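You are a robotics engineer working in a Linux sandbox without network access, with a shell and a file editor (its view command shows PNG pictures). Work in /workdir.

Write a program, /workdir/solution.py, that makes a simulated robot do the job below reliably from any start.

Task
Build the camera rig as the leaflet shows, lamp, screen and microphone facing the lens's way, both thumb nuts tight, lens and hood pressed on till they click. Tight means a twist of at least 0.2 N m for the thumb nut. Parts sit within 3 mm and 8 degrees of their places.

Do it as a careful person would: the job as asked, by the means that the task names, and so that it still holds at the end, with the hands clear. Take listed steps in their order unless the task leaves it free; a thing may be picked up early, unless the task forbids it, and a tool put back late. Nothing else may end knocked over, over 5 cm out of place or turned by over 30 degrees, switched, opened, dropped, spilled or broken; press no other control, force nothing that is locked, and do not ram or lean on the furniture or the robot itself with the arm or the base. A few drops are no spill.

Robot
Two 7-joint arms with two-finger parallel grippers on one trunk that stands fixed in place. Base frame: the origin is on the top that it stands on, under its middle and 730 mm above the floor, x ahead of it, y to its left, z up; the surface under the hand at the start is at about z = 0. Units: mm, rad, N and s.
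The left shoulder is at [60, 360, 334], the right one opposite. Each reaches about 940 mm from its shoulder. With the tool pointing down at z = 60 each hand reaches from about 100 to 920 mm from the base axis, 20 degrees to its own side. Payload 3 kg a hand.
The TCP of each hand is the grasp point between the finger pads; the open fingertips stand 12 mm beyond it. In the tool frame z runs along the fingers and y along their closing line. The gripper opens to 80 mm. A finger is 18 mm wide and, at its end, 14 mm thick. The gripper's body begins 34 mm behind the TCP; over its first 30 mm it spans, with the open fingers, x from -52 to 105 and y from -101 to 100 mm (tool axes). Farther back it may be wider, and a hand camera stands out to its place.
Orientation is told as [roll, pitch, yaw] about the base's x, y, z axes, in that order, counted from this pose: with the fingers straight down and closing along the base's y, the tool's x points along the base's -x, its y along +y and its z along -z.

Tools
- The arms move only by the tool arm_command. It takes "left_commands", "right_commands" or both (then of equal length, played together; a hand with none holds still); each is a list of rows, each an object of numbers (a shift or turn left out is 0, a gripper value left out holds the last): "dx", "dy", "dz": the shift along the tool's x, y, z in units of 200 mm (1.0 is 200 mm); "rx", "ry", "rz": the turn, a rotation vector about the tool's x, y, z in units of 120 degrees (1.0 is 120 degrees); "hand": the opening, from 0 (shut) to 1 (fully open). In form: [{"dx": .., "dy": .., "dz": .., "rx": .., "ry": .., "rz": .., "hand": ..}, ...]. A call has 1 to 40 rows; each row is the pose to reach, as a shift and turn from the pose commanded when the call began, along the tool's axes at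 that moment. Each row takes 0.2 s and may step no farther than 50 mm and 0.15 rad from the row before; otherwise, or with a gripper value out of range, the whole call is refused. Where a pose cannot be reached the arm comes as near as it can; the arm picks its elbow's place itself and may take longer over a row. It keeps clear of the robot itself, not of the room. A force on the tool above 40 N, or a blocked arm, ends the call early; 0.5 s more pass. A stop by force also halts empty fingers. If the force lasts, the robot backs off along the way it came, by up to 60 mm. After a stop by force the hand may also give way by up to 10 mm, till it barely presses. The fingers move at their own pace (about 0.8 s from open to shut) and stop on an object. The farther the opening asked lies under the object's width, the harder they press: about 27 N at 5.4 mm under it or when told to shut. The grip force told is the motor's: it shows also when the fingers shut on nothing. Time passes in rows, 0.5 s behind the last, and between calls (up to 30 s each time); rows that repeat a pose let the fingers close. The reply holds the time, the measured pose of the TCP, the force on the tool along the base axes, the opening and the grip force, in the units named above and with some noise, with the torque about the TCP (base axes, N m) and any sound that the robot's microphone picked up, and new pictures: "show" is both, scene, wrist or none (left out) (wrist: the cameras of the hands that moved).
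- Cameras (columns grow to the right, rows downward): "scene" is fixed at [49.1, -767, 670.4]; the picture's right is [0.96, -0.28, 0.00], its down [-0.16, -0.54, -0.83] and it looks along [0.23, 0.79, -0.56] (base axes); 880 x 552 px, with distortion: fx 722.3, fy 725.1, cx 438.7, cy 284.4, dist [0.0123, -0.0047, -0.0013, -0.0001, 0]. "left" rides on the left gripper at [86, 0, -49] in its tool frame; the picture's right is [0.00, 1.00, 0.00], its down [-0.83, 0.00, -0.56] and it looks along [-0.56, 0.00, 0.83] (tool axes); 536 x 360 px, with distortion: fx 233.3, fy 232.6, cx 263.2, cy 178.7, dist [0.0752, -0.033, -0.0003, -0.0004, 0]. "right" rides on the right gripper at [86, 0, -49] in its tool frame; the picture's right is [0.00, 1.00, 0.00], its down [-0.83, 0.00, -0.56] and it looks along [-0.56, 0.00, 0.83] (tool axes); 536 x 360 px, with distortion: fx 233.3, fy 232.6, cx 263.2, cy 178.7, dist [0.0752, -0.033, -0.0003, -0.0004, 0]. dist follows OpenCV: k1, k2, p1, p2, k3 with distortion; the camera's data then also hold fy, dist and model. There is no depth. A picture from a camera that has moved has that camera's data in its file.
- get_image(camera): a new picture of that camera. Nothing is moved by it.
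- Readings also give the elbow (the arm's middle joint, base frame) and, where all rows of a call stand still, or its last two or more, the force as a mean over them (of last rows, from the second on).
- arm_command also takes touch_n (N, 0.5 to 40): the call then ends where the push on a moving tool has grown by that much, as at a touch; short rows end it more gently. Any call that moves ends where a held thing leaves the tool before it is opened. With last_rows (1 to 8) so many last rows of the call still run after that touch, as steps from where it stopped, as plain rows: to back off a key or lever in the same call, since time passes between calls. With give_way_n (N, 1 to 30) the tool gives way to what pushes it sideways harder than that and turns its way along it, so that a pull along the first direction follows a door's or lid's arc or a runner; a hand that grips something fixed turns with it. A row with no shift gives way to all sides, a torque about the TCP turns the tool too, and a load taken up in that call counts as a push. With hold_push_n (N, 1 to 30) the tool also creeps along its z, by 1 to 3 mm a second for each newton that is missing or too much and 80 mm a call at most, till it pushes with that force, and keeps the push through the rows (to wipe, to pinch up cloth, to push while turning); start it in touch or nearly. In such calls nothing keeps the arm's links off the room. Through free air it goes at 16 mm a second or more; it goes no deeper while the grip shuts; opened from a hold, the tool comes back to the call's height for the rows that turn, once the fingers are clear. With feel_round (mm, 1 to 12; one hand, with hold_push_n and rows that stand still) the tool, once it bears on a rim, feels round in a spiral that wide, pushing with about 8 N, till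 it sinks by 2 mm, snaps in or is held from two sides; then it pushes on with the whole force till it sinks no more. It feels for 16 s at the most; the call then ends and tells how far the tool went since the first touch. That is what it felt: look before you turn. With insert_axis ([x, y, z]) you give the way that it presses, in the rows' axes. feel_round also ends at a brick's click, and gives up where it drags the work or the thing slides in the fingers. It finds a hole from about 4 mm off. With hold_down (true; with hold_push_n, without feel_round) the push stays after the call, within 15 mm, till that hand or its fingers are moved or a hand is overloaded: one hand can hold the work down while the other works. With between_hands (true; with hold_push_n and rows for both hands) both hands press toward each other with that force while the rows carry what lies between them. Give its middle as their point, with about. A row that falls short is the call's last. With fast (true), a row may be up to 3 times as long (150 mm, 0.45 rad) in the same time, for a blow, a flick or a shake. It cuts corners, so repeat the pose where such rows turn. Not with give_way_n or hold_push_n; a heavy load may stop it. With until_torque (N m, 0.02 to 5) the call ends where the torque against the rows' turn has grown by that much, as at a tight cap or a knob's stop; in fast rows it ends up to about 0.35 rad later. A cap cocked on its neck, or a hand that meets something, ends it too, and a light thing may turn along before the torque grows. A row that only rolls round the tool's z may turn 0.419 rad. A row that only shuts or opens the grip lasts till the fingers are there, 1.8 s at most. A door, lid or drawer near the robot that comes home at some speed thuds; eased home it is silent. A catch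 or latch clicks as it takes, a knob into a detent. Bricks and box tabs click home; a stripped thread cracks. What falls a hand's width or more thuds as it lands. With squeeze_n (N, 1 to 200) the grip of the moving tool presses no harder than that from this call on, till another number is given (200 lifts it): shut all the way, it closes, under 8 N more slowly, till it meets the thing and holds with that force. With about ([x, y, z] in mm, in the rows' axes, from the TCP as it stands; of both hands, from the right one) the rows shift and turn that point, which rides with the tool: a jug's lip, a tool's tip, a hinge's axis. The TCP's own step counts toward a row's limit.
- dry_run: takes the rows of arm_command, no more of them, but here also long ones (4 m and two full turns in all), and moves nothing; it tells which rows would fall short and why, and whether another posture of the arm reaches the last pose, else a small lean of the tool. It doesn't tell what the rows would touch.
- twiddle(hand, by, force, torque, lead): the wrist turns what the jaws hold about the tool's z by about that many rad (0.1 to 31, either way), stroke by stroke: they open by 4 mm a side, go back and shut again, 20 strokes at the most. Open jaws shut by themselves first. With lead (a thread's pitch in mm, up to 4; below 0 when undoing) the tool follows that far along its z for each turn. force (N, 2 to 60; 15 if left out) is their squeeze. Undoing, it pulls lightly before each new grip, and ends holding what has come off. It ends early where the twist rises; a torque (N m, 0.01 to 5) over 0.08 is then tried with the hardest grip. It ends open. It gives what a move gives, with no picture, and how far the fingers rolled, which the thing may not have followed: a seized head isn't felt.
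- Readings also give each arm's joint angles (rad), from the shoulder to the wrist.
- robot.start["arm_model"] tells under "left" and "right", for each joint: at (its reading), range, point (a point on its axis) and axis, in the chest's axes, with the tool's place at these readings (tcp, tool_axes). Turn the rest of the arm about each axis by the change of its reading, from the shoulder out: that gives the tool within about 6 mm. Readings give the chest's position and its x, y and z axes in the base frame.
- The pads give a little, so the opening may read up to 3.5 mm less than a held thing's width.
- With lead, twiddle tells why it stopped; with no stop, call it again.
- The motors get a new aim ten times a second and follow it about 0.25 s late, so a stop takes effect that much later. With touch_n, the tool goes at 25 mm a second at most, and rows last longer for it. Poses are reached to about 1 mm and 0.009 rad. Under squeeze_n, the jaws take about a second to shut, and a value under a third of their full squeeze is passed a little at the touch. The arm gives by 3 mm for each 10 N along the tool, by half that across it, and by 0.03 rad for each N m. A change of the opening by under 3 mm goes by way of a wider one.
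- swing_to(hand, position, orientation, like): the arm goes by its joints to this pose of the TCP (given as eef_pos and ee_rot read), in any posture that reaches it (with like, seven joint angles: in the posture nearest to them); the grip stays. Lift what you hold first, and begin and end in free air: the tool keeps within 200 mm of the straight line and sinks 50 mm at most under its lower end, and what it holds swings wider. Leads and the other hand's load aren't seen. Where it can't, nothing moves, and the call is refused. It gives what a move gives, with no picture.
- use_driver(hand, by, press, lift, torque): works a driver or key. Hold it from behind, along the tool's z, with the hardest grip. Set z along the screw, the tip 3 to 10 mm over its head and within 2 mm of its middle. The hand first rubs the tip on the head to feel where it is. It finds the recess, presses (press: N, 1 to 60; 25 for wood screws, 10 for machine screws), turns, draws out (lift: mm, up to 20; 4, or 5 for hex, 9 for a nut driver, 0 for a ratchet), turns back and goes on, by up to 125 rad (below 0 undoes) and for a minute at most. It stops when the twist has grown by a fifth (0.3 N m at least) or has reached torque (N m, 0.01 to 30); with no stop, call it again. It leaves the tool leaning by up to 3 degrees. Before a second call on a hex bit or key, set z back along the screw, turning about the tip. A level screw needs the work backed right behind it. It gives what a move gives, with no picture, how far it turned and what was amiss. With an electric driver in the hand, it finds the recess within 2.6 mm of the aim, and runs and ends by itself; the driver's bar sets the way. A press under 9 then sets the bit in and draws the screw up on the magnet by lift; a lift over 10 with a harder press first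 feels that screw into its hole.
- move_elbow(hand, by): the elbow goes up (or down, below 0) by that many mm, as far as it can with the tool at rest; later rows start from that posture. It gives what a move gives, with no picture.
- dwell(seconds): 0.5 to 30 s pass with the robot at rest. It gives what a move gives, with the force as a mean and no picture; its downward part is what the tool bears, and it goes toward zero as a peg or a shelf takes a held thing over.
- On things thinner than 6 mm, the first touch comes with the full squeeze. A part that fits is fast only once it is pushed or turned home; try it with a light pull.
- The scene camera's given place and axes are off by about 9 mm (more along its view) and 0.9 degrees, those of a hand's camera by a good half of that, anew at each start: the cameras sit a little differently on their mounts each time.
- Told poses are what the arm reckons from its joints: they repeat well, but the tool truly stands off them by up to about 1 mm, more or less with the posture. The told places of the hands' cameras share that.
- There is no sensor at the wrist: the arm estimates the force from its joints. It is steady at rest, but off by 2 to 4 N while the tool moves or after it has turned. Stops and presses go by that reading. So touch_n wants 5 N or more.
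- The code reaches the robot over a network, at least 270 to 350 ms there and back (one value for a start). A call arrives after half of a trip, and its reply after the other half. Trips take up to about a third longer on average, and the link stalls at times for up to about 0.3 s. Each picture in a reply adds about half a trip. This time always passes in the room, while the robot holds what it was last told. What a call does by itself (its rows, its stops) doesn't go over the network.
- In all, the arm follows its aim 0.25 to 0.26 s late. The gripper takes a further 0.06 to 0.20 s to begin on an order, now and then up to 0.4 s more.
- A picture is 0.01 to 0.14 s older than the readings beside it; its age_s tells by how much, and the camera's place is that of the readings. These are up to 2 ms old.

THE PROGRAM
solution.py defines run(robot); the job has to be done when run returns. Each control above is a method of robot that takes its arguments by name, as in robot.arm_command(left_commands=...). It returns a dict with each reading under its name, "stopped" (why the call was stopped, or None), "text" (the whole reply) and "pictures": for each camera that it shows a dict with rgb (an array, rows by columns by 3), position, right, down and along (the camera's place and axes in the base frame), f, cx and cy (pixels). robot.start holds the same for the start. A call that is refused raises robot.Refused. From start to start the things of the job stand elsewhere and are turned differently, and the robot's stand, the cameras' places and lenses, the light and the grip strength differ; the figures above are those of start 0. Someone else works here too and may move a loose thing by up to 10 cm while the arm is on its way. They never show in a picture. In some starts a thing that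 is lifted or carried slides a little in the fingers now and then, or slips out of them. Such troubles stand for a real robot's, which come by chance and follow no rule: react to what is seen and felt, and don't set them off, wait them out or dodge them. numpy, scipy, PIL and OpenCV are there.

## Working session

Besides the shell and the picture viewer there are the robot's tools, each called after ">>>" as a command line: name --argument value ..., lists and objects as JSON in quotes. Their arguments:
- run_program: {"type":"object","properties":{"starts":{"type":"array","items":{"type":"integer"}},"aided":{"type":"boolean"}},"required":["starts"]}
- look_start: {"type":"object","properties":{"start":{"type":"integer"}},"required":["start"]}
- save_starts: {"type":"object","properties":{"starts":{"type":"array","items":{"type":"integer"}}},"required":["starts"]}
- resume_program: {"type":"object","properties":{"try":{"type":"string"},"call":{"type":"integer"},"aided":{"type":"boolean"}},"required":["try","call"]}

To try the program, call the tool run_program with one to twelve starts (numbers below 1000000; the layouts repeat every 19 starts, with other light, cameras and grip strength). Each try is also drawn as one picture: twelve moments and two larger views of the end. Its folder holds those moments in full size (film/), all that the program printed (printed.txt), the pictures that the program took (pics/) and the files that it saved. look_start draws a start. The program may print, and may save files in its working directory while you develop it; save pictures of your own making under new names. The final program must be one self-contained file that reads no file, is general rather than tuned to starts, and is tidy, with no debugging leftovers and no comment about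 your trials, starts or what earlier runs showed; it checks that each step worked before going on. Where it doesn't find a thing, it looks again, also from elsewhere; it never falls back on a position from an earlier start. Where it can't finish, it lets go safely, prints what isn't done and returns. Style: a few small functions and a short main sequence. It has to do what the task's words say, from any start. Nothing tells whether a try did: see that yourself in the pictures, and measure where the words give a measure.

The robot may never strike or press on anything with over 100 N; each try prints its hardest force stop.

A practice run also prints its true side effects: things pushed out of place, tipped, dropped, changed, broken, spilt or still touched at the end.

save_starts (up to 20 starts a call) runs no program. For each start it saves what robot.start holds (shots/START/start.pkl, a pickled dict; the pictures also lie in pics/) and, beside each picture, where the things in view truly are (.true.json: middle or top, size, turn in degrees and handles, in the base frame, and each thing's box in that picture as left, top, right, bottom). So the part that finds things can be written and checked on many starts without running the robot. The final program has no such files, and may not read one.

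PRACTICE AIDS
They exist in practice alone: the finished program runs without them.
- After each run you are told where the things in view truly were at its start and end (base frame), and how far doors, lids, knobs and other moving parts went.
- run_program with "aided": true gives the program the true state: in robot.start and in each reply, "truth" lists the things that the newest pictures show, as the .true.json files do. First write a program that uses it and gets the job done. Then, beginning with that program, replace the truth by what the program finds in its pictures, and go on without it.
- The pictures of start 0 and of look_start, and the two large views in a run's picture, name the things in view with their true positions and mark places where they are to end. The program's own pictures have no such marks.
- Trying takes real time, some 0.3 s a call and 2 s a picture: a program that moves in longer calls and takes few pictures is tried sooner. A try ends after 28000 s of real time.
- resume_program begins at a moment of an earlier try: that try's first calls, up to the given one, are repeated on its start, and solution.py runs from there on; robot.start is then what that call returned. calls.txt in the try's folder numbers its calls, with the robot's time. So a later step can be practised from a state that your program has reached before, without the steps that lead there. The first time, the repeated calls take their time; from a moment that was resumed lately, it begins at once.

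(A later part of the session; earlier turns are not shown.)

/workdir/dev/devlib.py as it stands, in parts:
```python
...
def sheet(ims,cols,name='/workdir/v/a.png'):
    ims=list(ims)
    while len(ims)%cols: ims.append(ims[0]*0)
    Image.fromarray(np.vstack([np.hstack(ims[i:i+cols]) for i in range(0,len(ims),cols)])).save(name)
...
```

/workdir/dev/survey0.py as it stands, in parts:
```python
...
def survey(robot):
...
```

```bash
cd /workdir/dev; cat devlib.py survey0.py vis0.py model9.py tour.py
```

```text
import sys; sys.path.insert(0,'/workdir/dev')
from e_vision import *
import b_shapes, pickle, time, glob, json
from PIL import Image
class FakeArm:
    def __init__(s,side,mount=CAMERA_MOUNT): s.side=side; s.mount=mount; s.opening=80
def mkview(arm,pic,pose,opening=80,hidden=np.zeros((0,4))):
    arm.pose=pose if isinstance(pose,np.ndarray) else frame(*pose); arm.opening=opening
    v=View(pic,arm,hidden); v.rgb=pic['rgb']; return v
def overlay(view,things,others=(),target=None,half=None,n=300,reach=2,gam=.6):
    c=view.project(things[0].centre if target is None else np.array(target,float))
    if half is None: half=things[0].shape.radius*1.05
    d=np.linalg.norm(view.camera[:3,3]-(things[0].centre if target is None else target)); h=half/d*233*1.1; s=n/2/h
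    M=np.array([[-s,0,n/2+s*c[0]],[0,-s,n/2+s*c[1]]])
    im=cv2.warpAffine(np.clip(view.image*.45,0,1),M,(n,n),flags=cv2.INTER_CUBIC); im=(255*np.clip(im,0,1)**gam).astype(np.uint8)
    for t in things:
        m=Match(view,t,[o for o in list(others)+list(things) if o is not t],reach,2000)
        for p,o,w in zip(m.pixels,m.offsets,m.weights/np.maximum(m.expected,1e-6)):
            q=M@np.r_[p,1]
            cv2.circle(im,(int(q[0]*8),int(q[1]*8)),6,(0,255,0) if w>.3 and abs(o)<.6 else (255,255,0) if w>.3 else (255,0,255),-1,8,3)
    return im
def sheet(ims,cols,name='/workdir/v/a.png'):
    ims=list(ims)
    while len(ims)%cols: ims.append(ims[0]*0)
    Image.fromarray(np.vstack([np.hstack(ims[i:i+cols]) for i in range(0,len(ims),cols)])).save(name)
def paramfit(build,P,thing,views,others,reaches=(4,3,2,2,1.5),spread=LYING_FREE,prior=3.):
    """fit dict of numbers P of build(**P) and the pose"""
    keys=list(P); P0=dict(P)
    for reach in reaches:
        thing.shape=build(**P); ms=[m for m in (Match(v,thing,[o for o in others if o is not thing],reach,3000) for v in views) if len(m.index)]
        alt=[]
        for k in keys:
            for e in(1e-3,-1e-3):
                s=build(**{**P,k:P[k]+e})
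                if len(s.edges)==len(thing.shape.edges): alt.append((s,e)); break
            else: alt.append((thing.shape,1))
        J=[];r=[];w=[]; piv=frame(thing.centre)
        for m in ms:
            world,miss,g=m.linear(); eye=apply(inv(thing.pose),m.view.camera[:3,3])
            cols=[(((facing_edges(s,eye)[0][m.index]-m.points)/e).clip(-3,3)@thing.pose[:3,:3].T*g).sum(1) for s,e in alt]
            J.append(np.c_[twist_rows(world,g,piv),np.array(cols).T.reshape(len(g),-1)]); r.append(miss); w.append(m.weights)
        J,r,w=np.vstack(J),np.concatenate(r),np.concatenate(w); sp=np.r_[spread+1e-6,np.full(len(keys),prior)]
        x=np.zeros(len(sp)); off=np.r_[np.zeros(6),[P[k]-P0[k] for k in keys]]
        for it in range(6):
            ww=w/(1+((r-J@x)/(.45*reach))**2)**2/.36
            C=np.linalg.inv(J.T@(J*ww[:,None])+np.diag(sp**-2.)); x=C@(J.T@(r*ww)-off/sp**2)
        thing.pose=piv@nudge(x[:6])@inv(piv)@thing.pose
        for k,d in zip(keys,x[6:]): P[k]=float(P[k]+d)
    thing.shape=build(**P); sd=np.sqrt(np.diag(C))[6:]
    return ' '.join(f'{k}={P[k]:.2f}'+(f'(±{s:.1f})' if s>.15 else '') for k,s in zip(keys,sd))
from e_vision import *
import pickle,time
def camera_at(p,yaw,dip):
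    return shift(*p)@turn(Z,yaw)@turn(Y,dip-55.8)@TOOL_DOWN@shift(*-CAMERA_MOUNT[:3,3])
SURVEY=[((450,340,400),35,62),((410,380,400),0,85),((270,300,400),0,88),((250,80,400),-35,88),((420,-20,400),-60,75),((430,200,385),-45,50),((400,60,370),0,40),((440,-40,400),55,55),((430,130,400),85,80)]
POST=np.array([[x,y,z] for x in(-45,0,60) for y in(-45,0,45) for z in range(0,900,15)],float)
def survey(robot):
    arms=[Arm(robot,s) for s in('left','right')]; out=[]
    for a in arms: a.move(moved(a.pose,(0,0,max(0,400-a.pose[2,3]))))
    def go(a,T):
        o=arms[1-arms.index(a)]; ob=Obstacles(POST,np.array([[0,0,1,272.],[0,-1,0,-600]]),o.spheres())
        ob.bounds=ob.bounds[:1]
        q,c=a.postures(T[None],ob,a.shape(),5)
        if not np.isfinite(c[0]): print('no posture',a.side,T[:3,3].round()); return False
        if not a.travel(q[0],ob): print('no path',a.side,T[:3,3].round()); return False
        return True
    sign={'left':1,'right':-1}
    park=lambda a: go(a,shift(330,sign[a.side]*430,480)@TOOL_DOWN)
    park(arms[1])
    for a in arms:
        s=sign[a.side]; o=arms[1-arms.index(a)]
        for (x,y,z),yaw,dip in SURVEY:
            if go(a,camera_at((x,s*y,z),s*yaw,dip)):
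                out.append(dict(side=a.side,pic=robot.get_image(camera=a.side)['pictures'][a.side],pose=a.pose,q=a.q,hidden=np.vstack([o.spheres(),a.chain.trunk_balls()])))
        park(a)
    pickle.dump(out,open('survey.pkl','wb'))
import numpy as np, cv2, pickle
from PIL import Image
from scipy.spatial.transform import Rotation as Rot
def camR(p):
    return Rot.from_matrix(np.array([p['right'],p['down'],p['along']]).T).as_matrix()
def proj(p,X,R=None,t=None):
    R=camR(p) if R is None else R; t=p['position'] if t is None else t
    c=(X-t)@R; x=c[...,0]/c[...,2]; y=c[...,1]/c[...,2]; r=x*x+y*y
    k1,k2,p1,p2,k3=p['dist']; g=1+k1*r+k2*r*r
    return np.stack([p['f']*(x*g+2*p1*x*y+p2*(r+2*x*x))+p['cx'],p['fy']*(y*g+p1*(r+2*y*y)+2*p2*x*y)+p['cy']],-1)
def ortho(p,o,u,v,ur,vr,s=3,grid=20,R=None,t=None,gain=1):
    U,V=np.meshgrid(np.arange(ur[0],ur[1],1/s),np.arange(vr[0],vr[1],1/s))
    uv=proj(p,o+U[...,None]*u+V[...,None]*v,R,t).astype(np.float32)
    im=cv2.remap(p['rgb'],uv[...,0],uv[...,1],cv2.INTER_CUBIC)
    im=np.clip(255*(im/255.*gain)**.7,0,255).astype(np.uint8)
    if grid:
        ov=im.copy()
        for a in range(-400,800,grid):
            x=int((a-ur[0])*s); y=int((a-vr[0])*s)
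            cv2.line(ov,(x,0),(x,9999),(0,255,255),1); cv2.line(ov,(0,y),(9999,y),(0,255,255),1)
        im=cv2.addWeighted(im,.75,ov,.25,0)
        for a in range(-400,800,grid):
            x=int((a-ur[0])*s); y=int((a-vr[0])*s)
            cv2.putText(im,str(a),(x+1,10),0,.33,(255,255,0),1); cv2.putText(im,str(a),(1,y-2),0,.33,(255,255,0),1)
    return im
from scipy.optimize import least_squares
def undist(p,uv):
    K=np.array([[p['f'],0,p['cx']],[0,p['fy'],p['cy']],[0,0,1]])
    return cv2.undistortPointsIter(np.asarray(uv,np.float64).reshape(-1,1,2),K,np.array(p['dist'],float),None,None,(3,30,1e-9)).reshape(-1,2)
def corr(p,x):
    R=camR(p); return R@Rot.from_rotvec(x[:3]).as_matrix(), p['position']+R@x[3:6]
def calib(pics,verbose=True):
    sift=cv2.SIFT_create(contrastThreshold=.02,enable_precise_upscale=True)
    F=[]
    for p in pics:
        g=cv2.cvtColor(p['rgb'],cv2.COLOR_RGB2GRAY); m=np.full(g.shape,255,np.uint8); m[235:]=0
        k,d=sift.detectAndCompute(g,m); F.append((np.c_[undist(p,[a.pt for a in k]),np.ones(len(k))],d))
    bf=cv2.BFMatcher(); I=[];J=[];A=[];B=[]
    for i in range(len(pics)):
        for j in range(i):
            if np.linalg.norm(pics[i]['position']-pics[j]['position'])<40: continue
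            for a,b in bf.knnMatch(F[i][1],F[j][1],k=2):
                if a.distance<.7*b.distance: I.append(i);J.append(j);A.append(F[i][0][a.queryIdx]);B.append(F[j][0][a.trainIdx])
    I,J,A,B=map(np.array,(I,J,A,B))
    def res(x,full=False):
        C=[corr(p,x[:6]+(x[6+6*i:12+6*i] if full else 0)) for i,p in enumerate(pics)]; R=np.array([c[0] for c in C]); t=np.array([c[1] for c in C])
        a=np.einsum('nij,nj->ni',R[I],A); b=np.einsum('nij,nj->ni',R[J],B); d=t[I]-t[J]
        e=(np.cross(a,b)*d).sum(1)
        ga=np.einsum('nji,nj->ni',R[I],np.cross(b,d))[:,:2]; gb=np.einsum('nji,nj->ni',R[J],np.cross(d,a))[:,:2]
        return 233*e/np.sqrt((ga**2).sum(1)+(gb**2).sum(1))
    x=np.zeros(6)
    for fs in(3,1,.4): x=least_squares(res,x,loss='cauchy',f_scale=fs,x_scale=[.01]*3+[3]*3).x
    r=res(x)
    if verbose: print(len(r),'matches; med',np.median(abs(r)).round(3),'inl',(abs(r)<1).mean().round(2),np.degrees(x[:3]).round(3),x[3:].round(2))
    return x
from devlib import *
FRONT=turn(X,90)
def base(h=10,by=-25,bx=17.5,bw=5.5,bh=16,rx=76,ry=-25,rr=4,rh=118,tx=-48,ty=37,tl=35,tw=21,twall=4,th=20,px=56,py=40,pw=9,ph=127,gx=7,gy=5,gh=137):
    return Shape(block(100,60,(0,h),'slate',1.5),block(bx+.8,(by-bw-.8,by+bw+.8),(h,bh-1.5),'steel',0),block(bx+.8,(by-bw-.8,by+bw+.8),(bh-1.5,bh),'steel',0,1),
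      *[cylinder(rr,(h,rh),'steel',.8,shift(s*rx,ry)) for s in(1,-1)],
      *[block((tx-tl,tx+tl),sorted((ty+s*tw,ty+s*(tw-twall))),(h,th),'black',0) for s in(1,-1)],
      *[block(sorted((tx+s*tl,tx+s*(tl-twall))),(ty-tw+twall,ty+tw-twall),(h,th),'black',0) for s in(1,-1)],
      block((px-pw,px+pw),(py-pw,py+pw),(h,ph),'steel',1),block((px-gx,px+gx),(py-gy,py+gy),(ph,gh-1.5),'steel',0),block((px-gx,px+gx),(py-gy,py+gy),(gh-1.5,gh),'steel',0,1),step=20)
def camera(w=55,d=22.5,h=64,R=24,r=18.5,rz=33,ry=7,wx=-41.5,wl=9.5,wd=15.5,wy=0,sx=41,sw=1.5,sl=12.5,lw=4,ll=15,hx=18,hy=19,hh=78,ht=4):
    at=shift(0,-d,rz)@FRONT
    return Shape(block(w,d,(0,h),'black',3),block(hx,hy,(h,hh),'black',0,ht),cylinder(R,(0,ry),'steel',0,at),cylinder(r,(ry-.1,ry+.05),'open',0,at),
      block((wx-wl,wx+wl),(wy-wd,wy+wd),(h-.1,h+.05),'hole',0),block((sx-sw,sx+sw),sl,(h-.1,h+.1),'hole',0),
      block((sx-lw,sx-sw),ll,(h-.1,h+.05),'blue',0),block((sx+sw,sx+lw),ll,(h-.1,h+.05),'blue',0),step=20)
def peg(x,y,z,col,at=(0,0)):
    X_=(at[0]-x,at[0]+x);Y_=(at[1]-y,at[1]+y)
    return block(X_,Y_,(z[0],z[1]-1.5),col,0),block(X_,Y_,(z[1]-1.5,z[1]),col,0,1)
def bar(l=92,w=18,h=8,hx=76,hr=4.5,ax=-24,al=6,aw=4.5,ah=18,bx=35,bl=5,bw=6,bh=20):
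    return Shape(block(l,w,(0,h),'steel',.5),*[cylinder(hr,(h-.1,h+.05),'black',0,shift(s*hx)) for s in(1,-1)],*peg(al,aw,(h,ah),'black',(ax,0)),*peg(bl,bw,(h,bh),'blue',(bx,0)),step=20)
def plate(l=35,w=20,h=13,pl=16,pw=5,ph=21): return Shape(block(l,w,(0,h),'red',1),*peg(pl,pw,(h,ph),'steel'),step=20)
def mount(l=10,w=12,h=22,pl=4.5,pw=6,ph=34): return Shape(block(l,w,(0,h),'blue',2),*peg(pl,pw,(h,ph),'black'),step=20)
def card(t=1.1,w=12,z=37,hl=13,hw=19,hh=17): return Shape(block(t,w,(5,z),'blue',.2),block(hl,hw,(0,hh),'wood',.5),step=20)
def filt(t=1.5,w=25,z=63,hl=33,hw=13,hh=17): return Shape(block(w,t,(5,z),'amber',.2),block(hl,hw,(0,hh),'wood',.5),step=20)
def bank(l=30,w=16,h=40): return Shape(block(l,w,(0,h),'beige',1),step=20)
def battery(l=9,w=15,h=42): return Shape(block(l,w,(0,h),'green',1),step=20)
def nut(r=13.3,h=14,i=4): return Shape(cylinder(r,(0,h),'gold',0),cylinder(i,(h-.1,h+.05),'hole',0),step=20)
def grip(r=14,h=91,i=4.4): return Shape(cylinder(r,(0,h),'brown',0),cylinder(i,(h-.1,h+.05),'hole',0),step=20)
def hood(R=26,h=22,i=23,r=24.5,s=9): return Shape(cylinder(r,(0,s),'black',0),cylinder(R,(s,h),'black',0),cylinder(i,(h-.1,h+.05),'open',0),step=20)
def lens(R=23,a=10,b=44,h=52,r=21,g=17,m=18,b0=37,b1=39): return Shape(cylinder(m,(0,a),'black',0),cylinder(R,(a,b),'black',0),cylinder(R+.1,(b0,b1),'blue',0),cylinder(r,(b,h),'black',.5),cylinder(g,(h-.1,h+.05),'navy',0),step=20)
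def monitor(l=42,w=9.7,h=62,sl=37,s0=12,s1=57): return Shape(block(l,w,(0,h),'black',2),block(sl,(-w-.3,-w+.1),(s0,s1),'navy',0),step=20)
def wind(r=15,h=39,s=6): return Shape(cylinder(r,(0,h),'red',s),step=20)
def mic(r=9,z=26,y0=-44,y1=34,fl=8,fw=9,fh=18): return Shape(cylinder(r,(y0,y1),'steel',1,shift(0,0,z)@turn(X,-90)),block(fl,fw,(0,fh),'black',.5),step=20)
def lamp(l=28,y0=-7,y1=14,h=52,gy=-14,gh=36,gx=24): return Shape(block(l,(y0,y1),(0,h),'white',1),*[block(sorted((s*l,s*gx)),(gy,y0),(0,gh),'white',.3) for s in(1,-1)],step=20)
def defaults(f): return dict(zip(f.__code__.co_varnames,f.__defaults__))
x=np.load('/workdir/dev/cal9r.npy'); arm=FakeArm('right',CAMERA_MOUNT@nudge(np.r_[x[3:],np.degrees(x[:3])]))
D=pickle.load(open('/workdir/runs/006_start9/views_right.pkl','rb'))+pickle.load(open('/workdir/runs/005_start9/views.pkl','rb'))[:6]
V=[mkview(arm,d['pic'],d['pose']) for d in D]
at=lambda x,y,a: shift(x,y)@turn(Z,a)
spec=dict(base=(base,at(399,-77,180)),camera=(camera,at(461,130,-98)@shift(0,3.5)),bar=(bar,at(259,-60,89)),plate=(plate,at(340,294,120)),mount=(mount,at(364,151,-104)),card=(card,at(465,252,-62)),
  filt=(filt,at(579,-329,-116)),bank=(bank,at(251,-395,12)),battery=(battery,at(673,190,-89)),nut=(nut,at(475,-193,0)),nut2=(nut,at(398,-203,0)),grip=(grip,at(387,-370,0)),grip2=(grip,at(381,-279,0)),hood=(hood,at(520,355,0)),lens=(lens,at(88,145,0)),
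  monitor=(monitor,at(154,22,-13+180)),wind=(wind,at(334,-212,0)),mic=(mic,at(201,-232,130)),lamp=(lamp,at(125,-118,-45)))
TH={k:Thing(k,f(),T) for k,(f,T) in spec.items()}; PR={k:defaults(f) for k,(f,T) in spec.items()}
def near(t,dmax=330): return [v for v in V if np.linalg.norm(v.camera[:3,3]-t.centre)<dmax+t.shape.radius and v.mask[v.index(v.project(t.centre))]]
if __name__=='__main__':
    t0=time.time(); al=list(TH.values())
    for rnd in range(3):
        for k,t in TH.items():
            vs=near(t)
            if rnd==0: fit(t,vs,al,(8,5,4))
            s=paramfit(spec[k][0],PR[k],t,vs,al,(4,3,2) if rnd==0 else (2,1.5))
            if rnd==2: print(k,len(vs),t.pose[:2,3].round(1),heading(t.pose).round(1),round(fit(t,vs,al,(2,)),2),s)
        ms=[m for m in (Match(v,t,[o for o in al if o is not t],2) for t in al for v in near(t,400)) if len(m.index)]
        fr={t:(frame(t.centre),LYING_FREE) for t in al}; fr[arm]=(None,np.full(6,3.)); fr.update({v:(None,np.array([.4]*3+[.08]*3)) for v in V})
        adjust(ms,fr,.7,5); E=np.array([gap(np.eye(4),v.error) for v in V])
        print(round(time.time()-t0),gap(CAMERA_MOUNT,arm.mount).round(2),E.std(0).round(2))
    pickle.dump((PR,{k:t.pose for k,t in TH.items()},arm.mount,[v.error for v in V]),open('/workdir/dev/model9.pkl','wb'))
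from d_motion import *
import json,pickle,time
def boxpts(c,size,yaw,step=4):
    P=grid(*[span(-s/2,s/2,step) for s in size]); P=P[(np.abs(np.abs(P)-np.array(size)/2)<1e-6).any(1)]
    return apply(shift(*c)@turn(Z,yaw),P)
def world9():
    P=[]
    for t in json.load(open('/workdir/shots/9/pics/000_scene.true.json'))['things']:
        s=list(t['size'])
        if t['name']=='video camera': s=[110,53,78]
        if t['name'] in('amber filter','memory card'): s=[60,30,s[2]+10] if s[0]>20 else [30,40,42]
        P.append(boxpts(t['centre'],s,t['yaw']))
    for c,s in EXTRA.values(): P.append(boxpts(c,s,0))
    P.append(boxpts([340,-680,55],[220,520,110],0,8))
    P.append(boxpts([0,0,400],[140,100,800],0,10))
    g=grid(span(0,300,6),span(-260,160,6))
    P.append(np.c_[535+.5*g[:,0],g[:,1],.866*g[:,0]])
    P.append(np.c_[515+.5*g[:,0],g[:,1]-630,.866*g[:,0]])
    return np.vstack(P)
EXTRA={'hood':([520,355,12],[56,56,24]),'lens':([88,145,26],[52,52,54]),'lamp':([125,-118,26],[64,64,54])}
BOUNDS=np.array([[0,0,1,0],[-1,0,0,-730],[0,-1,0,-620.]])
def lookpose(target,az,el,d,up=0):
    """tool pose whose camera sees target from direction (az, el) at distance d, 'up' degrees off its axis"""
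    a=np.radians(az);e=np.radians(el)
    c=np.array(target)-d*np.array([np.cos(a)*np.cos(e),np.sin(a)*np.cos(e),-np.sin(e)])
    return shift(*c)@turn(Z,az)@turn(Y,el-up-55.83)@TOOL_DOWN@shift(-86,0,49)
def tour(arm,other,pts,jobs,out):
    ob=Obstacles(pts,BOUNDS,other.spheres())
    for name,target,views in jobs:
        for az,el,d0 in views:
            c=[(d,up,da,de) for d in range(d0,d0+130,15) for up in(10,22,0) for da in(0,15,-15) for de in (0,12)]
            G=np.array([lookpose(target,az+da,el+de,d,up) for d,up,da,de in c])
            pen=np.array([d/15+abs(up-10)/20+abs(da)/15+de/8 for d,up,da,de in c])
            idx=np.flatnonzero(ob.hand_room(G,arm.shape())>16); idx=idx[np.argsort(pen[idx])][:25]
            if not len(idx): continue
            q,cost=arm.postures(G[idx],ob,arm.shape(),14)
            if not np.isfinite(cost).any(): continue
            k=np.argmin(cost+pen[idx])
            try:
                if not arm.travel(q[k],ob): print('nopath',name,az,el); continue
            except arm.robot.Refused as e: print('refused',e); continue
            dq=np.abs(arm.q-q[k]).max()
            if dq>.15: print('posture off',dq)
            r=arm.read(arm.robot.dwell(seconds=.5))
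            pic=arm.robot.get_image(camera=arm.side)['pictures'][arm.side]
            out.append(dict(name=name,pic=pic,pose=arm.pose,q=arm.q,view=(az,el)+c[idx[k]]))
        pickle.dump(out,open('views_%s.pkl'%arm.side,'wb'))
```

>>> run_program --starts '[10,11,12,13,14,15,16,17,18]'

```text
start 10: the program ran to its end; ended at 60 s after 41 calls; force stops 0; side effects: none; picture: runs/009_start10/film.png
truly, at the start (base frame, mm): rig baseplate middle [430.0, -77.0, 69.0], turned -104.0 degrees; release plate middle [565.0, 275.0, 11.0], turned 159.0 degrees; video camera middle [393.0, 118.0, 39.0], turned -66.0 degrees; camera battery middle [236.0, 141.0, 21.0], turned 115.0 degrees; memory card middle [535.0, 205.0, 21.0], turned -123.0 degrees; side grip middle [386.0, -268.0, 45.0], turned 16.0 degrees; side grip middle [323.0, -358.0, 45.0], turned -106.0 degrees; bridge bar middle [236.0, 35.0, 10.0], turned 23.0 degrees; video lamp middle [222.0, -132.0, 26.0], turned 55.0 degrees; amber filter middle [455.0, -260.0, 34.0], turned -104.0 degrees; microphone middle [202.0, -368.0, 18.0], turned 136.0 degrees; windscreen middle [588.0, -433.0, 20.0], turned 2.0 degrees; monitor middle [257.0, 217.0, 31.0], turned 177.0 degrees; power bank middle [551.0, -363.0, 20.0], turned -97.0 degrees; thumb nut middle [452.0, -448.0, 7.0], turned -34.0 degrees; camera lens middle [484.0, 116.0, 26.0], turned 6.0 degrees
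truly, at the end (base frame, mm): rig baseplate middle [430.0, -77.0, 69.0], turned -104.0 degrees; release plate middle [565.0, 275.0, 11.0], turned 159.0 degrees; video camera middle [393.0, 118.0, 39.0], turned -66.0 degrees; camera battery middle [236.0, 141.0, 21.0], turned 115.0 degrees; memory card middle [535.0, 205.0, 21.0], turned -123.0 degrees; side grip middle [386.0, -268.0, 45.0], turned 16.0 degrees; side grip middle [323.0, -358.0, 45.0], turned -106.0 degrees; bridge bar middle [236.0, 35.0, 10.0], turned 23.0 degrees; video lamp middle [222.0, -132.0, 26.0], turned 55.0 degrees; amber filter middle [455.0, -260.0, 34.0], turned -104.0 degrees; shock mount middle [400.0, 210.0, 17.0], turned 131.0 degrees; microphone middle [202.0, -368.0, 18.0], turned 136.0 degrees; windscreen middle [588.0, -433.0, 20.0], turned 2.0 degrees; monitor middle [257.0, 217.0, 31.0], turned 177.0 degrees; power bank middle [551.0, -363.0, 20.0], turned -97.0 degrees; thumb nut middle [452.0, -448.0, 7.0], turned -34.0 degrees
65.28272533416748

start 11: the program ran to its end; ended at 58 s after 41 calls; force stops 0; side effects: none; picture: runs/009_start11/film.png
truly, at the start (base frame, mm): rig baseplate middle [361.0, -84.0, 69.0], turned -77.0 degrees; release plate middle [556.0, 238.0, 11.0], turned 100.0 degrees; video camera middle [384.0, 122.0, 39.0], turned -80.0 degrees; camera battery middle [314.0, 159.0, 21.0], turned -59.0 degrees; memory card middle [489.0, 258.0, 21.0], turned -90.0 degrees; side grip middle [391.0, -230.0, 45.0], turned -127.0 degrees; side grip middle [332.0, -277.0, 45.0], turned -103.0 degrees; bridge bar middle [118.0, -214.0, 10.0], turned -173.0 degrees; video lamp middle [213.0, -107.0, 26.0], turned 106.0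 degrees; amber filter middle [432.0, -376.0, 34.0], turned -92.0 degrees; shock mount middle [547.0, -330.0, 17.0], turned 29.0 degrees; microphone middle [222.0, -369.0, 18.0], turned -106.0 degrees; windscreen middle [259.0, -283.0, 20.0], turned -108.0 degrees; monitor middle [107.0, 46.0, 31.0], turned 90.0 degrees; power bank middle [343.0, -367.0, 20.0], turned -78.0 degrees; thumb nut middle [181.0, 70.0, 7.0], turned -158.0 degrees
truly, at the end (base frame, mm): rig baseplate middle [361.0, -84.0, 69.0], turned -77.0 degrees; release plate middle [556.0, 238.0, 11.0], turned 100.0 degrees; video camera middle [384.0, 122.0, 39.0], turned -80.0 degrees; camera battery middle [314.0, 159.0, 21.0], turned -59.0 degrees; memory card middle [489.0, 258.0, 21.0], turned -90.0 degrees; side grip middle [391.0, -230.0, 45.0], turned -127.0 degrees; side grip middle [332.0, -277.0, 45.0], turned -103.0 degrees; bridge bar middle [118.0, -214.0, 10.0], turned -173.0 degrees; video lamp middle [213.0, -107.0, 26.0], turned 106.0 degrees; amber filter middle [432.0, -376.0, 34.0], turned -92.0 degrees; shock mount middle [547.0, -330.0, 17.0], turned 29.0 degrees; microphone middle [222.0, -369.0, 18.0], turned -106.0 degrees; windscreen middle [259.0, -283.0, 20.0], turned -108.0 degrees; monitor middle [107.0, 46.0, 31.0], turned 90.0 degrees; power bank middle [343.0, -367.0, 20.0], turned -78.0 degrees; thumb nut middle [181.0, 70.0, 7.0], turned -158.0 degrees
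65.35805583000183

start 12: the program ran to its end; ended at 63 s after 41 calls; force stops 0; side effects: none; picture: runs/009_start12/film.png
truly, at the start (base frame, mm): rig baseplate middle [416.0, 58.0, 69.0], turned -103.0 degrees; release plate middle [272.0, -4.0, 11.0], turned 48.0 degrees; video camera middle [431.0, 255.0, 39.0], turned -62.0 degrees; camera battery middle [194.0, 21.0, 21.0], turned -100.0 degrees; memory card middle [452.0, 366.0, 21.0], turned -84.0 degrees; side grip middle [190.0, -239.0, 45.0], turned 176.0 degrees; side grip middle [257.0, 118.0, 45.0], turned -158.0 degrees; bridge bar middle [182.0, 168.0, 10.0], turned -95.0 degrees; video lamp middle [235.0, -132.0, 26.0], turned 71.0 degrees; amber filter middle [432.0, -265.0, 34.0], turned -92.0 degrees; shock mount middle [493.0, -273.0, 17.0], turned -154.0 degrees; microphone middle [436.0, -122.0, 18.0], turned 92.0 degrees; windscreen middle [693.0, -257.0, 20.0], turned 6.0 degrees; monitor middle [235.0, 320.0, 31.0], turned -112.0 degrees; power bank middle [139.0, -88.0, 20.0], turned 179.0 degrees; thumb nut middle [310.0, -86.0, 7.0], turned -165.0 degrees
truly, at the end (base frame, mm): rig baseplate middle [416.0, 58.0, 69.0], turned -103.0 degrees; release plate middle [272.0, -4.0, 11.0], turned 48.0 degrees; video camera middle [431.0, 255.0, 39.0], turned -62.0 degrees; camera battery middle [194.0, 21.0, 21.0], turned -100.0 degrees; memory card middle [452.0, 366.0, 21.0], turned -84.0 degrees; side grip middle [190.0, -239.0, 45.0], turned 176.0 degrees; side grip middle [257.0, 118.0, 45.0], turned -158.0 degrees; bridge bar middle [182.0, 168.0, 10.0], turned -95.0 degrees; video lamp middle [235.0, -132.0, 26.0], turned 71.0 degrees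; amber filter middle [432.0, -265.0, 34.0], turned -92.0 degrees; shock mount middle [493.0, -273.0, 17.0], turned -154.0 degrees; microphone middle [436.0, -122.0, 18.0], turned 92.0 degrees; windscreen middle [693.0, -257.0, 20.0], turned 6.0 degrees; monitor middle [235.0, 320.0, 31.0], turned -112.0 degrees; power bank middle [139.0, -88.0, 20.0], turned 179.0 degrees; thumb nut middle [310.0, -86.0, 7.0], turned -165.0 degrees
65.18745684623718

start 13: the program ran to its end; ended at 64 s after 41 calls; force stops 0; side effects: none; picture: runs/009_start13/film.png
truly, at the start (base frame, mm): rig baseplate middle [425.0, -95.0, 69.0], turned -88.0 degrees; release plate middle [197.0, 12.0, 11.0], turned -91.0 degrees; video camera middle [443.0, 98.0, 39.0], turned -88.0 degrees; camera battery middle [136.0, 12.0, 21.0], turned -61.0 degrees; memory card middle [447.0, 296.0, 21.0], turned -91.0 degrees; side grip middle [314.0, -229.0, 45.0], turned -68.0 degrees; side grip middle [320.0, -41.0, 45.0], turned -81.0 degrees; bridge bar middle [261.0, -100.0, 10.0], turned -89.0 degrees; video lamp middle [143.0, -110.0, 26.0], turned -53.0 degrees; amber filter middle [602.0, -328.0, 34.0], turned -87.0 degrees; shock mount middle [241.0, 115.0, 17.0], turned 30.0 degrees; microphone middle [488.0, -433.0, 18.0], turned 153.0 degrees; windscreen middle [484.0, -269.0, 20.0], turned 172.0 degrees; monitor middle [306.0, 196.0, 31.0], turned -23.0 degrees; power bank middle [355.0, -338.0, 20.0], turned -97.0 degrees; thumb nut middle [169.0, -251.0, 7.0], turned -56.0 degrees
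truly, at the end (base frame, mm): rig baseplate middle [425.0, -95.0, 69.0], turned -88.0 degrees; release plate middle [197.0, 12.0, 11.0], turned -91.0 degrees; video camera middle [443.0, 98.0, 39.0], turned -88.0 degrees; camera battery middle [136.0, 12.0, 21.0], turned -61.0 degrees; memory card middle [447.0, 296.0, 21.0], turned -91.0 degrees; side grip middle [314.0, -229.0, 45.0], turned -68.0 degrees; side grip middle [320.0, -41.0, 45.0], turned -81.0 degrees; bridge bar middle [261.0, -100.0, 10.0], turned -89.0 degrees; video lamp middle [143.0, -110.0, 26.0], turned -53.0 degrees; amber filter middle [602.0, -328.0, 34.0], turned -87.0 degrees; shock mount middle [241.0, 115.0, 17.0], turned 30.0 degrees; microphone middle [488.0, -433.0, 18.0], turned 153.0 degrees; windscreen middle [484.0, -269.0, 20.0], turned 172.0 degrees; monitor middle [306.0, 196.0, 31.0], turned -23.0 degrees; power bank middle [355.0, -338.0, 20.0], turned -97.0 degrees; thumb nut middle [169.0, -251.0, 7.0], turned -56.0 degrees
68.14300107955933

start 14: the program ran to its end; ended at 59 s after 41 calls; force stops 0; side effects: none; picture: runs/009_start14/film.png
truly, at the start (base frame, mm): rig baseplate middle [372.0, -134.0, 69.0], turned 11.0 degrees; release plate middle [189.0, 46.0, 11.0], turned -44.0 degrees; video camera middle [477.0, 164.0, 39.0], turned -73.0 degrees; camera battery middle [264.0, 156.0, 21.0], turned -105.0 degrees; memory card middle [592.0, 258.0, 21.0], turned -88.0 degrees; side grip middle [349.0, -268.0, 45.0], turned -69.0 degrees; side grip middle [440.0, -23.0, 45.0], turned 2.0 degrees; bridge bar middle [149.0, -156.0, 10.0], turned -51.0 degrees; video lamp middle [355.0, 16.0, 26.0], turned 71.0 degrees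; amber filter middle [513.0, -362.0, 34.0], turned -85.0 degrees; shock mount middle [317.0, -411.0, 17.0], turned -103.0 degrees; microphone middle [602.0, -355.0, 18.0], turned 65.0 degrees; windscreen middle [410.0, -305.0, 20.0], turned 122.0 degrees; monitor middle [342.0, 256.0, 31.0], turned -113.0 degrees; power bank middle [398.0, -386.0, 20.0], turned 39.0 degrees; thumb nut middle [430.0, 50.0, 7.0], turned -35.0 degrees
truly, at the end (base frame, mm): rig baseplate middle [372.0, -134.0, 69.0], turned 11.0 degrees; release plate middle [189.0, 46.0, 11.0], turned -44.0 degrees; video camera middle [477.0, 164.0, 39.0], turned -73.0 degrees; camera battery middle [264.0, 156.0, 21.0], turned -105.0 degrees; memory card middle [592.0, 258.0, 21.0], turned -88.0 degrees; side grip middle [349.0, -268.0, 45.0], turned -69.0 degrees; side grip middle [440.0, -23.0, 45.0], turned 2.0 degrees; bridge bar middle [149.0, -156.0, 10.0], turned -51.0 degrees; video lamp middle [355.0, 16.0, 26.0], turned 71.0 degrees; amber filter middle [513.0, -362.0, 34.0], turned -85.0 degrees; shock mount middle [317.0, -411.0, 17.0], turned -103.0 degrees; microphone middle [602.0, -355.0, 18.0], turned 65.0 degrees; windscreen middle [410.0, -305.0, 20.0], turned 122.0 degrees; monitor middle [342.0, 256.0, 31.0], turned -113.0 degrees; power bank middle [398.0, -386.0, 20.0], turned 39.0 degrees; thumb nut middle [430.0, 50.0, 7.0], turned -35.0 degrees
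64.62773776054382

start 15: the program ran to its end; ended at 60 s after 41 calls; force stops 0; side effects: none; picture: runs/009_start15/film.png
truly, at the start (base frame, mm): rig baseplate middle [308.0, 253.0, 69.0], turned 97.0 degrees; release plate middle [433.0, 309.0, 11.0], turned -102.0 degrees; video camera middle [410.0, 448.0, 39.0], turned -114.0 degrees; camera battery middle [242.0, 539.0, 21.0], turned 63.0 degrees; memory card middle [513.0, 549.0, 21.0], turned -71.0 degrees; side grip middle [434.0, -10.0, 45.0], turned -139.0 degrees; side grip middle [184.0, 37.0, 45.0], turned -98.0 degrees; bridge bar middle [211.0, 408.0, 10.0], turned 0.0 degrees; video lamp middle [274.0, 89.0, 26.0], turned -49.0 degrees; amber filter middle [540.0, -38.0, 34.0], turned -78.0 degrees; shock mount middle [100.0, 193.0, 17.0], turned 128.0 degrees; microphone middle [620.0, -28.0, 18.0], turned 33.0 degrees; windscreen middle [462.0, -187.0, 20.0], turned 0.0 degrees; monitor middle [169.0, 498.0, 31.0], turned 144.0 degrees; power bank middle [298.0, 4.0, 20.0], turned -38.0 degrees; thumb nut middle [189.0, 329.0, 7.0], turned 37.0 degrees
truly, at the end (base frame, mm): rig baseplate middle [308.0, 253.0, 69.0], turned 97.0 degrees; release plate middle [433.0, 309.0, 11.0], turned -102.0 degrees; video camera middle [410.0, 448.0, 39.0], turned -114.0 degrees; camera battery middle [242.0, 539.0, 21.0], turned 63.0 degrees; side grip middle [434.0, -10.0, 45.0], turned -139.0 degrees; side grip middle [184.0, 37.0, 45.0], turned -98.0 degrees; bridge bar middle [211.0, 408.0, 10.0], turned 0.0 degrees; video lamp middle [274.0, 89.0, 26.0], turned -49.0 degrees; amber filter middle [540.0, -38.0, 34.0], turned -78.0 degrees; shock mount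 middle [100.0, 193.0, 17.0], turned 128.0 degrees; microphone middle [620.0, -28.0, 18.0], turned 33.0 degrees; windscreen middle [462.0, -187.0, 20.0], turned 0.0 degrees; power bank middle [298.0, 4.0, 20.0], turned -38.0 degrees; thumb nut middle [189.0, 329.0, 7.0], turned 37.0 degrees; thumb nut middle [118.0, 20.0, 7.0], turned 81.0 degrees; camera lens middle [167.0, 231.0, 26.0], turned 65.0 degrees
58.042171478271484

start 16: the program ran to its end; ended at 56 s after 41 calls; force stops 0; side effects: none; picture: runs/009_start16/film.png
truly, at the start (base frame, mm): rig baseplate middle [421.0, 54.0, 69.0], turned -91.0 degrees; release plate middle [173.0, 19.0, 11.0], turned 177.0 degrees; video camera middle [468.0, 239.0, 39.0], turned -92.0 degrees; camera battery middle [205.0, 239.0, 21.0], turned 169.0 degrees; memory card middle [431.0, 376.0, 21.0], turned -62.0 degrees; side grip middle [478.0, -124.0, 45.0], turned -47.0 degrees; side grip middle [425.0, -224.0, 45.0], turned 11.0 degrees; bridge bar middle [241.0, 113.0, 10.0], turned 156.0 degrees; video lamp middle [218.0, -279.0, 26.0], turned 69.0 degrees; amber filter middle [476.0, -246.0, 34.0], turned -88.0 degrees; shock mount middle [239.0, -170.0, 17.0], turned -178.0 degrees; microphone middle [554.0, -245.0, 18.0], turned 153.0 degrees; windscreen middle [423.0, -117.0, 20.0], turned -58.0 degrees; monitor middle [382.0, 442.0, 31.0], turned 9.0 degrees; power bank middle [252.0, -81.0, 20.0], turned -58.0 degrees; thumb nut middle [350.0, -115.0, 7.0], turned -111.0 degrees
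truly, at the end (base frame, mm): rig baseplate middle [421.0, 54.0, 69.0], turned -91.0 degrees; release plate middle [173.0, 19.0, 11.0], turned 177.0 degrees; video camera middle [468.0, 239.0, 39.0], turned -92.0 degrees; camera battery middle [205.0, 239.0, 21.0], turned 169.0 degrees; memory card middle [431.0, 376.0, 21.0], turned -62.0 degrees; side grip middle [478.0, -124.0, 45.0], turned -47.0 degrees; side grip middle [425.0, -224.0, 45.0], turned 11.0 degrees; bridge bar middle [241.0, 113.0, 10.0], turned 156.0 degrees; video lamp middle [218.0, -279.0, 26.0], turned 69.0 degrees; amber filter middle [476.0, -246.0, 34.0], turned -88.0 degrees; shock mount middle [239.0, -170.0, 17.0], turned -178.0 degrees; microphone middle [554.0, -245.0, 18.0], turned 153.0 degrees; windscreen middle [423.0, -117.0, 20.0], turned -58.0 degrees; monitor middle [382.0, 442.0, 31.0], turned 9.0 degrees; power bank middle [252.0, -81.0, 20.0], turned -58.0 degrees; thumb nut middle [350.0, -115.0, 7.0], turned -111.0 degrees
59.02223563194275

start 17: the program ran to its end; ended at 59 s after 41 calls; force stops 0; side effects: none; picture: runs/009_start17/film.png
truly, at the start (base frame, mm): rig baseplate middle [417.0, 61.0, 69.0], turned 91.0 degrees; release plate middle [251.0, 326.0, 11.0], turned -172.0 degrees; video camera middle [426.0, 243.0, 39.0], turned -107.0 degrees; camera battery middle [315.0, 142.0, 21.0], turned 3.0 degrees; memory card middle [558.0, 346.0, 21.0], turned -95.0 degrees; side grip middle [227.0, 138.0, 45.0], turned 150.0 degrees; side grip middle [320.0, 39.0, 45.0], turned 83.0 degrees; bridge bar middle [181.0, -1.0, 10.0], turned 148.0 degrees; video lamp middle [106.0, -130.0, 26.0], turned -147.0 degrees;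 amber filter middle [459.0, -165.0, 34.0], turned -90.0 degrees; shock mount middle [379.0, -242.0, 17.0], turned 91.0 degrees; microphone middle [389.0, -116.0, 18.0], turned -11.0 degrees; windscreen middle [246.0, -126.0, 20.0], turned -38.0 degrees; monitor middle [183.0, 220.0, 31.0], turned -151.0 degrees; power bank middle [305.0, -192.0, 20.0], turned -104.0 degrees; thumb nut middle [323.0, -78.0, 7.0], turned -38.0 degrees
truly, at the end (base frame, mm): rig baseplate middle [417.0, 61.0, 69.0], turned 91.0 degrees; release plate middle [251.0, 326.0, 11.0], turned -172.0 degrees; video camera middle [426.0, 243.0, 39.0], turned -107.0 degrees; camera battery middle [315.0, 142.0, 21.0], turned 3.0 degrees; memory card middle [558.0, 346.0, 21.0], turned -95.0 degrees; side grip middle [227.0, 138.0, 45.0], turned 150.0 degrees; side grip middle [320.0, 39.0, 45.0], turned 83.0 degrees; bridge bar middle [181.0, -1.0, 10.0], turned 148.0 degrees; video lamp middle [106.0, -130.0, 26.0], turned -147.0 degrees; amber filter middle [459.0, -165.0, 34.0], turned -90.0 degrees; shock mount middle [379.0, -242.0, 17.0], turned 91.0 degrees; microphone middle [389.0, -116.0, 18.0], turned -11.0 degrees; windscreen middle [246.0, -126.0, 20.0], turned -38.0 degrees; monitor middle [183.0, 220.0, 31.0], turned -151.0 degrees; power bank middle [305.0, -192.0, 20.0], turned -104.0 degrees; thumb nut middle [323.0, -78.0, 7.0], turned -38.0 degrees
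61.586920499801636

start 18: the program ran to its end; ended at 60 s after 41 calls; force stops 0; side effects: none; picture: runs/009_start18/film.png
truly, at the start (base frame, mm): rig baseplate middle [425.0, 56.0, 69.0], turned -86.0 degrees; release plate middle [112.0, 122.0, 11.0], turned -175.0 degrees; video camera middle [441.0, 237.0, 39.0], turned -102.0 degrees; camera battery middle [165.0, 10.0, 21.0], turned 124.0 degrees; memory card middle [345.0, 220.0, 21.0], turned -123.0 degrees; side grip middle [489.0, -89.0, 45.0], turned -5.0 degrees; side grip middle [405.0, -256.0, 45.0], turned -157.0 degrees; bridge bar middle [255.0, -38.0, 10.0], turned 107.0 degrees; video lamp middle [421.0, -99.0, 26.0], turned -79.0 degrees; amber filter middle [606.0, -228.0, 34.0], turned -66.0 degrees; shock mount middle [181.0, -165.0, 17.0], turned 128.0 degrees; microphone middle [340.0, -282.0, 18.0], turned -8.0 degrees; windscreen middle [482.0, -139.0, 20.0], turned 13.0 degrees; monitor middle [255.0, 145.0, 31.0], turned 81.0 degrees; power bank middle [345.0, -137.0, 20.0], turned -60.0 degrees; thumb nut middle [478.0, -223.0, 7.0], turned 72.0 degrees
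truly, at the end (base frame, mm): rig baseplate middle [425.0, 56.0, 69.0], turned -86.0 degrees; release plate middle [112.0, 122.0, 11.0], turned -175.0 degrees; video camera middle [441.0, 237.0, 39.0], turned -102.0 degrees; camera battery middle [165.0, 10.0, 21.0], turned 124.0 degrees; memory card middle [345.0, 220.0, 21.0], turned -123.0 degrees; side grip middle [489.0, -89.0, 45.0], turned -5.0 degrees; side grip middle [405.0, -256.0, 45.0], turned -157.0 degrees; bridge bar middle [255.0, -38.0, 10.0], turned 107.0 degrees; video lamp middle [421.0, -99.0, 26.0], turned -79.0 degrees; amber filter middle [606.0, -228.0, 34.0], turned -66.0 degrees; shock mount middle [181.0, -165.0, 17.0], turned 128.0 degrees; microphone middle [340.0, -282.0, 18.0], turned -8.0 degrees; windscreen middle [482.0, -139.0, 20.0], turned 13.0 degrees; monitor middle [255.0, 145.0, 31.0], turned 81.0 degrees; power bank middle [345.0, -137.0, 20.0], turned -60.0 degrees; thumb nut middle [478.0, -223.0, 7.0], turned 72.0 degrees
64.69913148880005
```

View /workdir/start0/pics/000_scene.png

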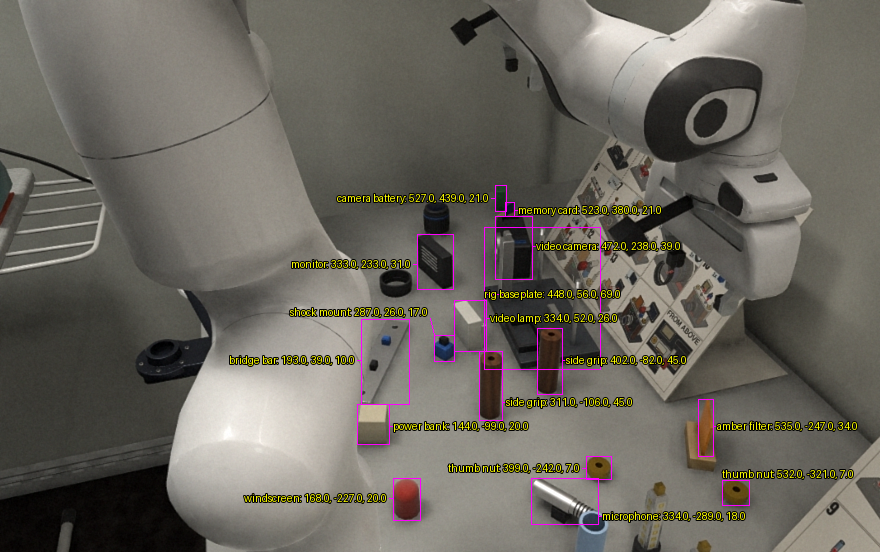

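```bash
cd /workdir/dev; cat > /tmp/s1.py <<'E'
import sys; sys.path.insert(0,'/workdir/dev')
from devlib import *
s=sys.argv[1]
D=pickle.load(open(glob.glob(f'/workdir/runs/00[89]_start{s}/survey.pkl')[0],'rb'))
print(len(D))
ims=[cv2.resize(d['pic']['rgb'],(402,270),interpolation=cv2.INTER_AREA) for d in D]
sheet(ims,4)
E
python /tmp/s1.py 0; ls /workdir/v /workdir/runs
```

```text
18
/workdir/runs:
002_start1
003_start0
004_start9
005_start9
006_start9
007_start15
007_start2
008_start0
008_start1
008_start2
008_start3
008_start4
008_start5
008_start6
008_start7
008_start8
008_start9
009_start10
009_start11
009_start12
009_start13
009_start14
009_start15
009_start16
009_start17
009_start18

/workdir/v:
a.png
b.png
c.png
sc0.png
sc12.png
sc16.png
sc4.png
sc8.png
```

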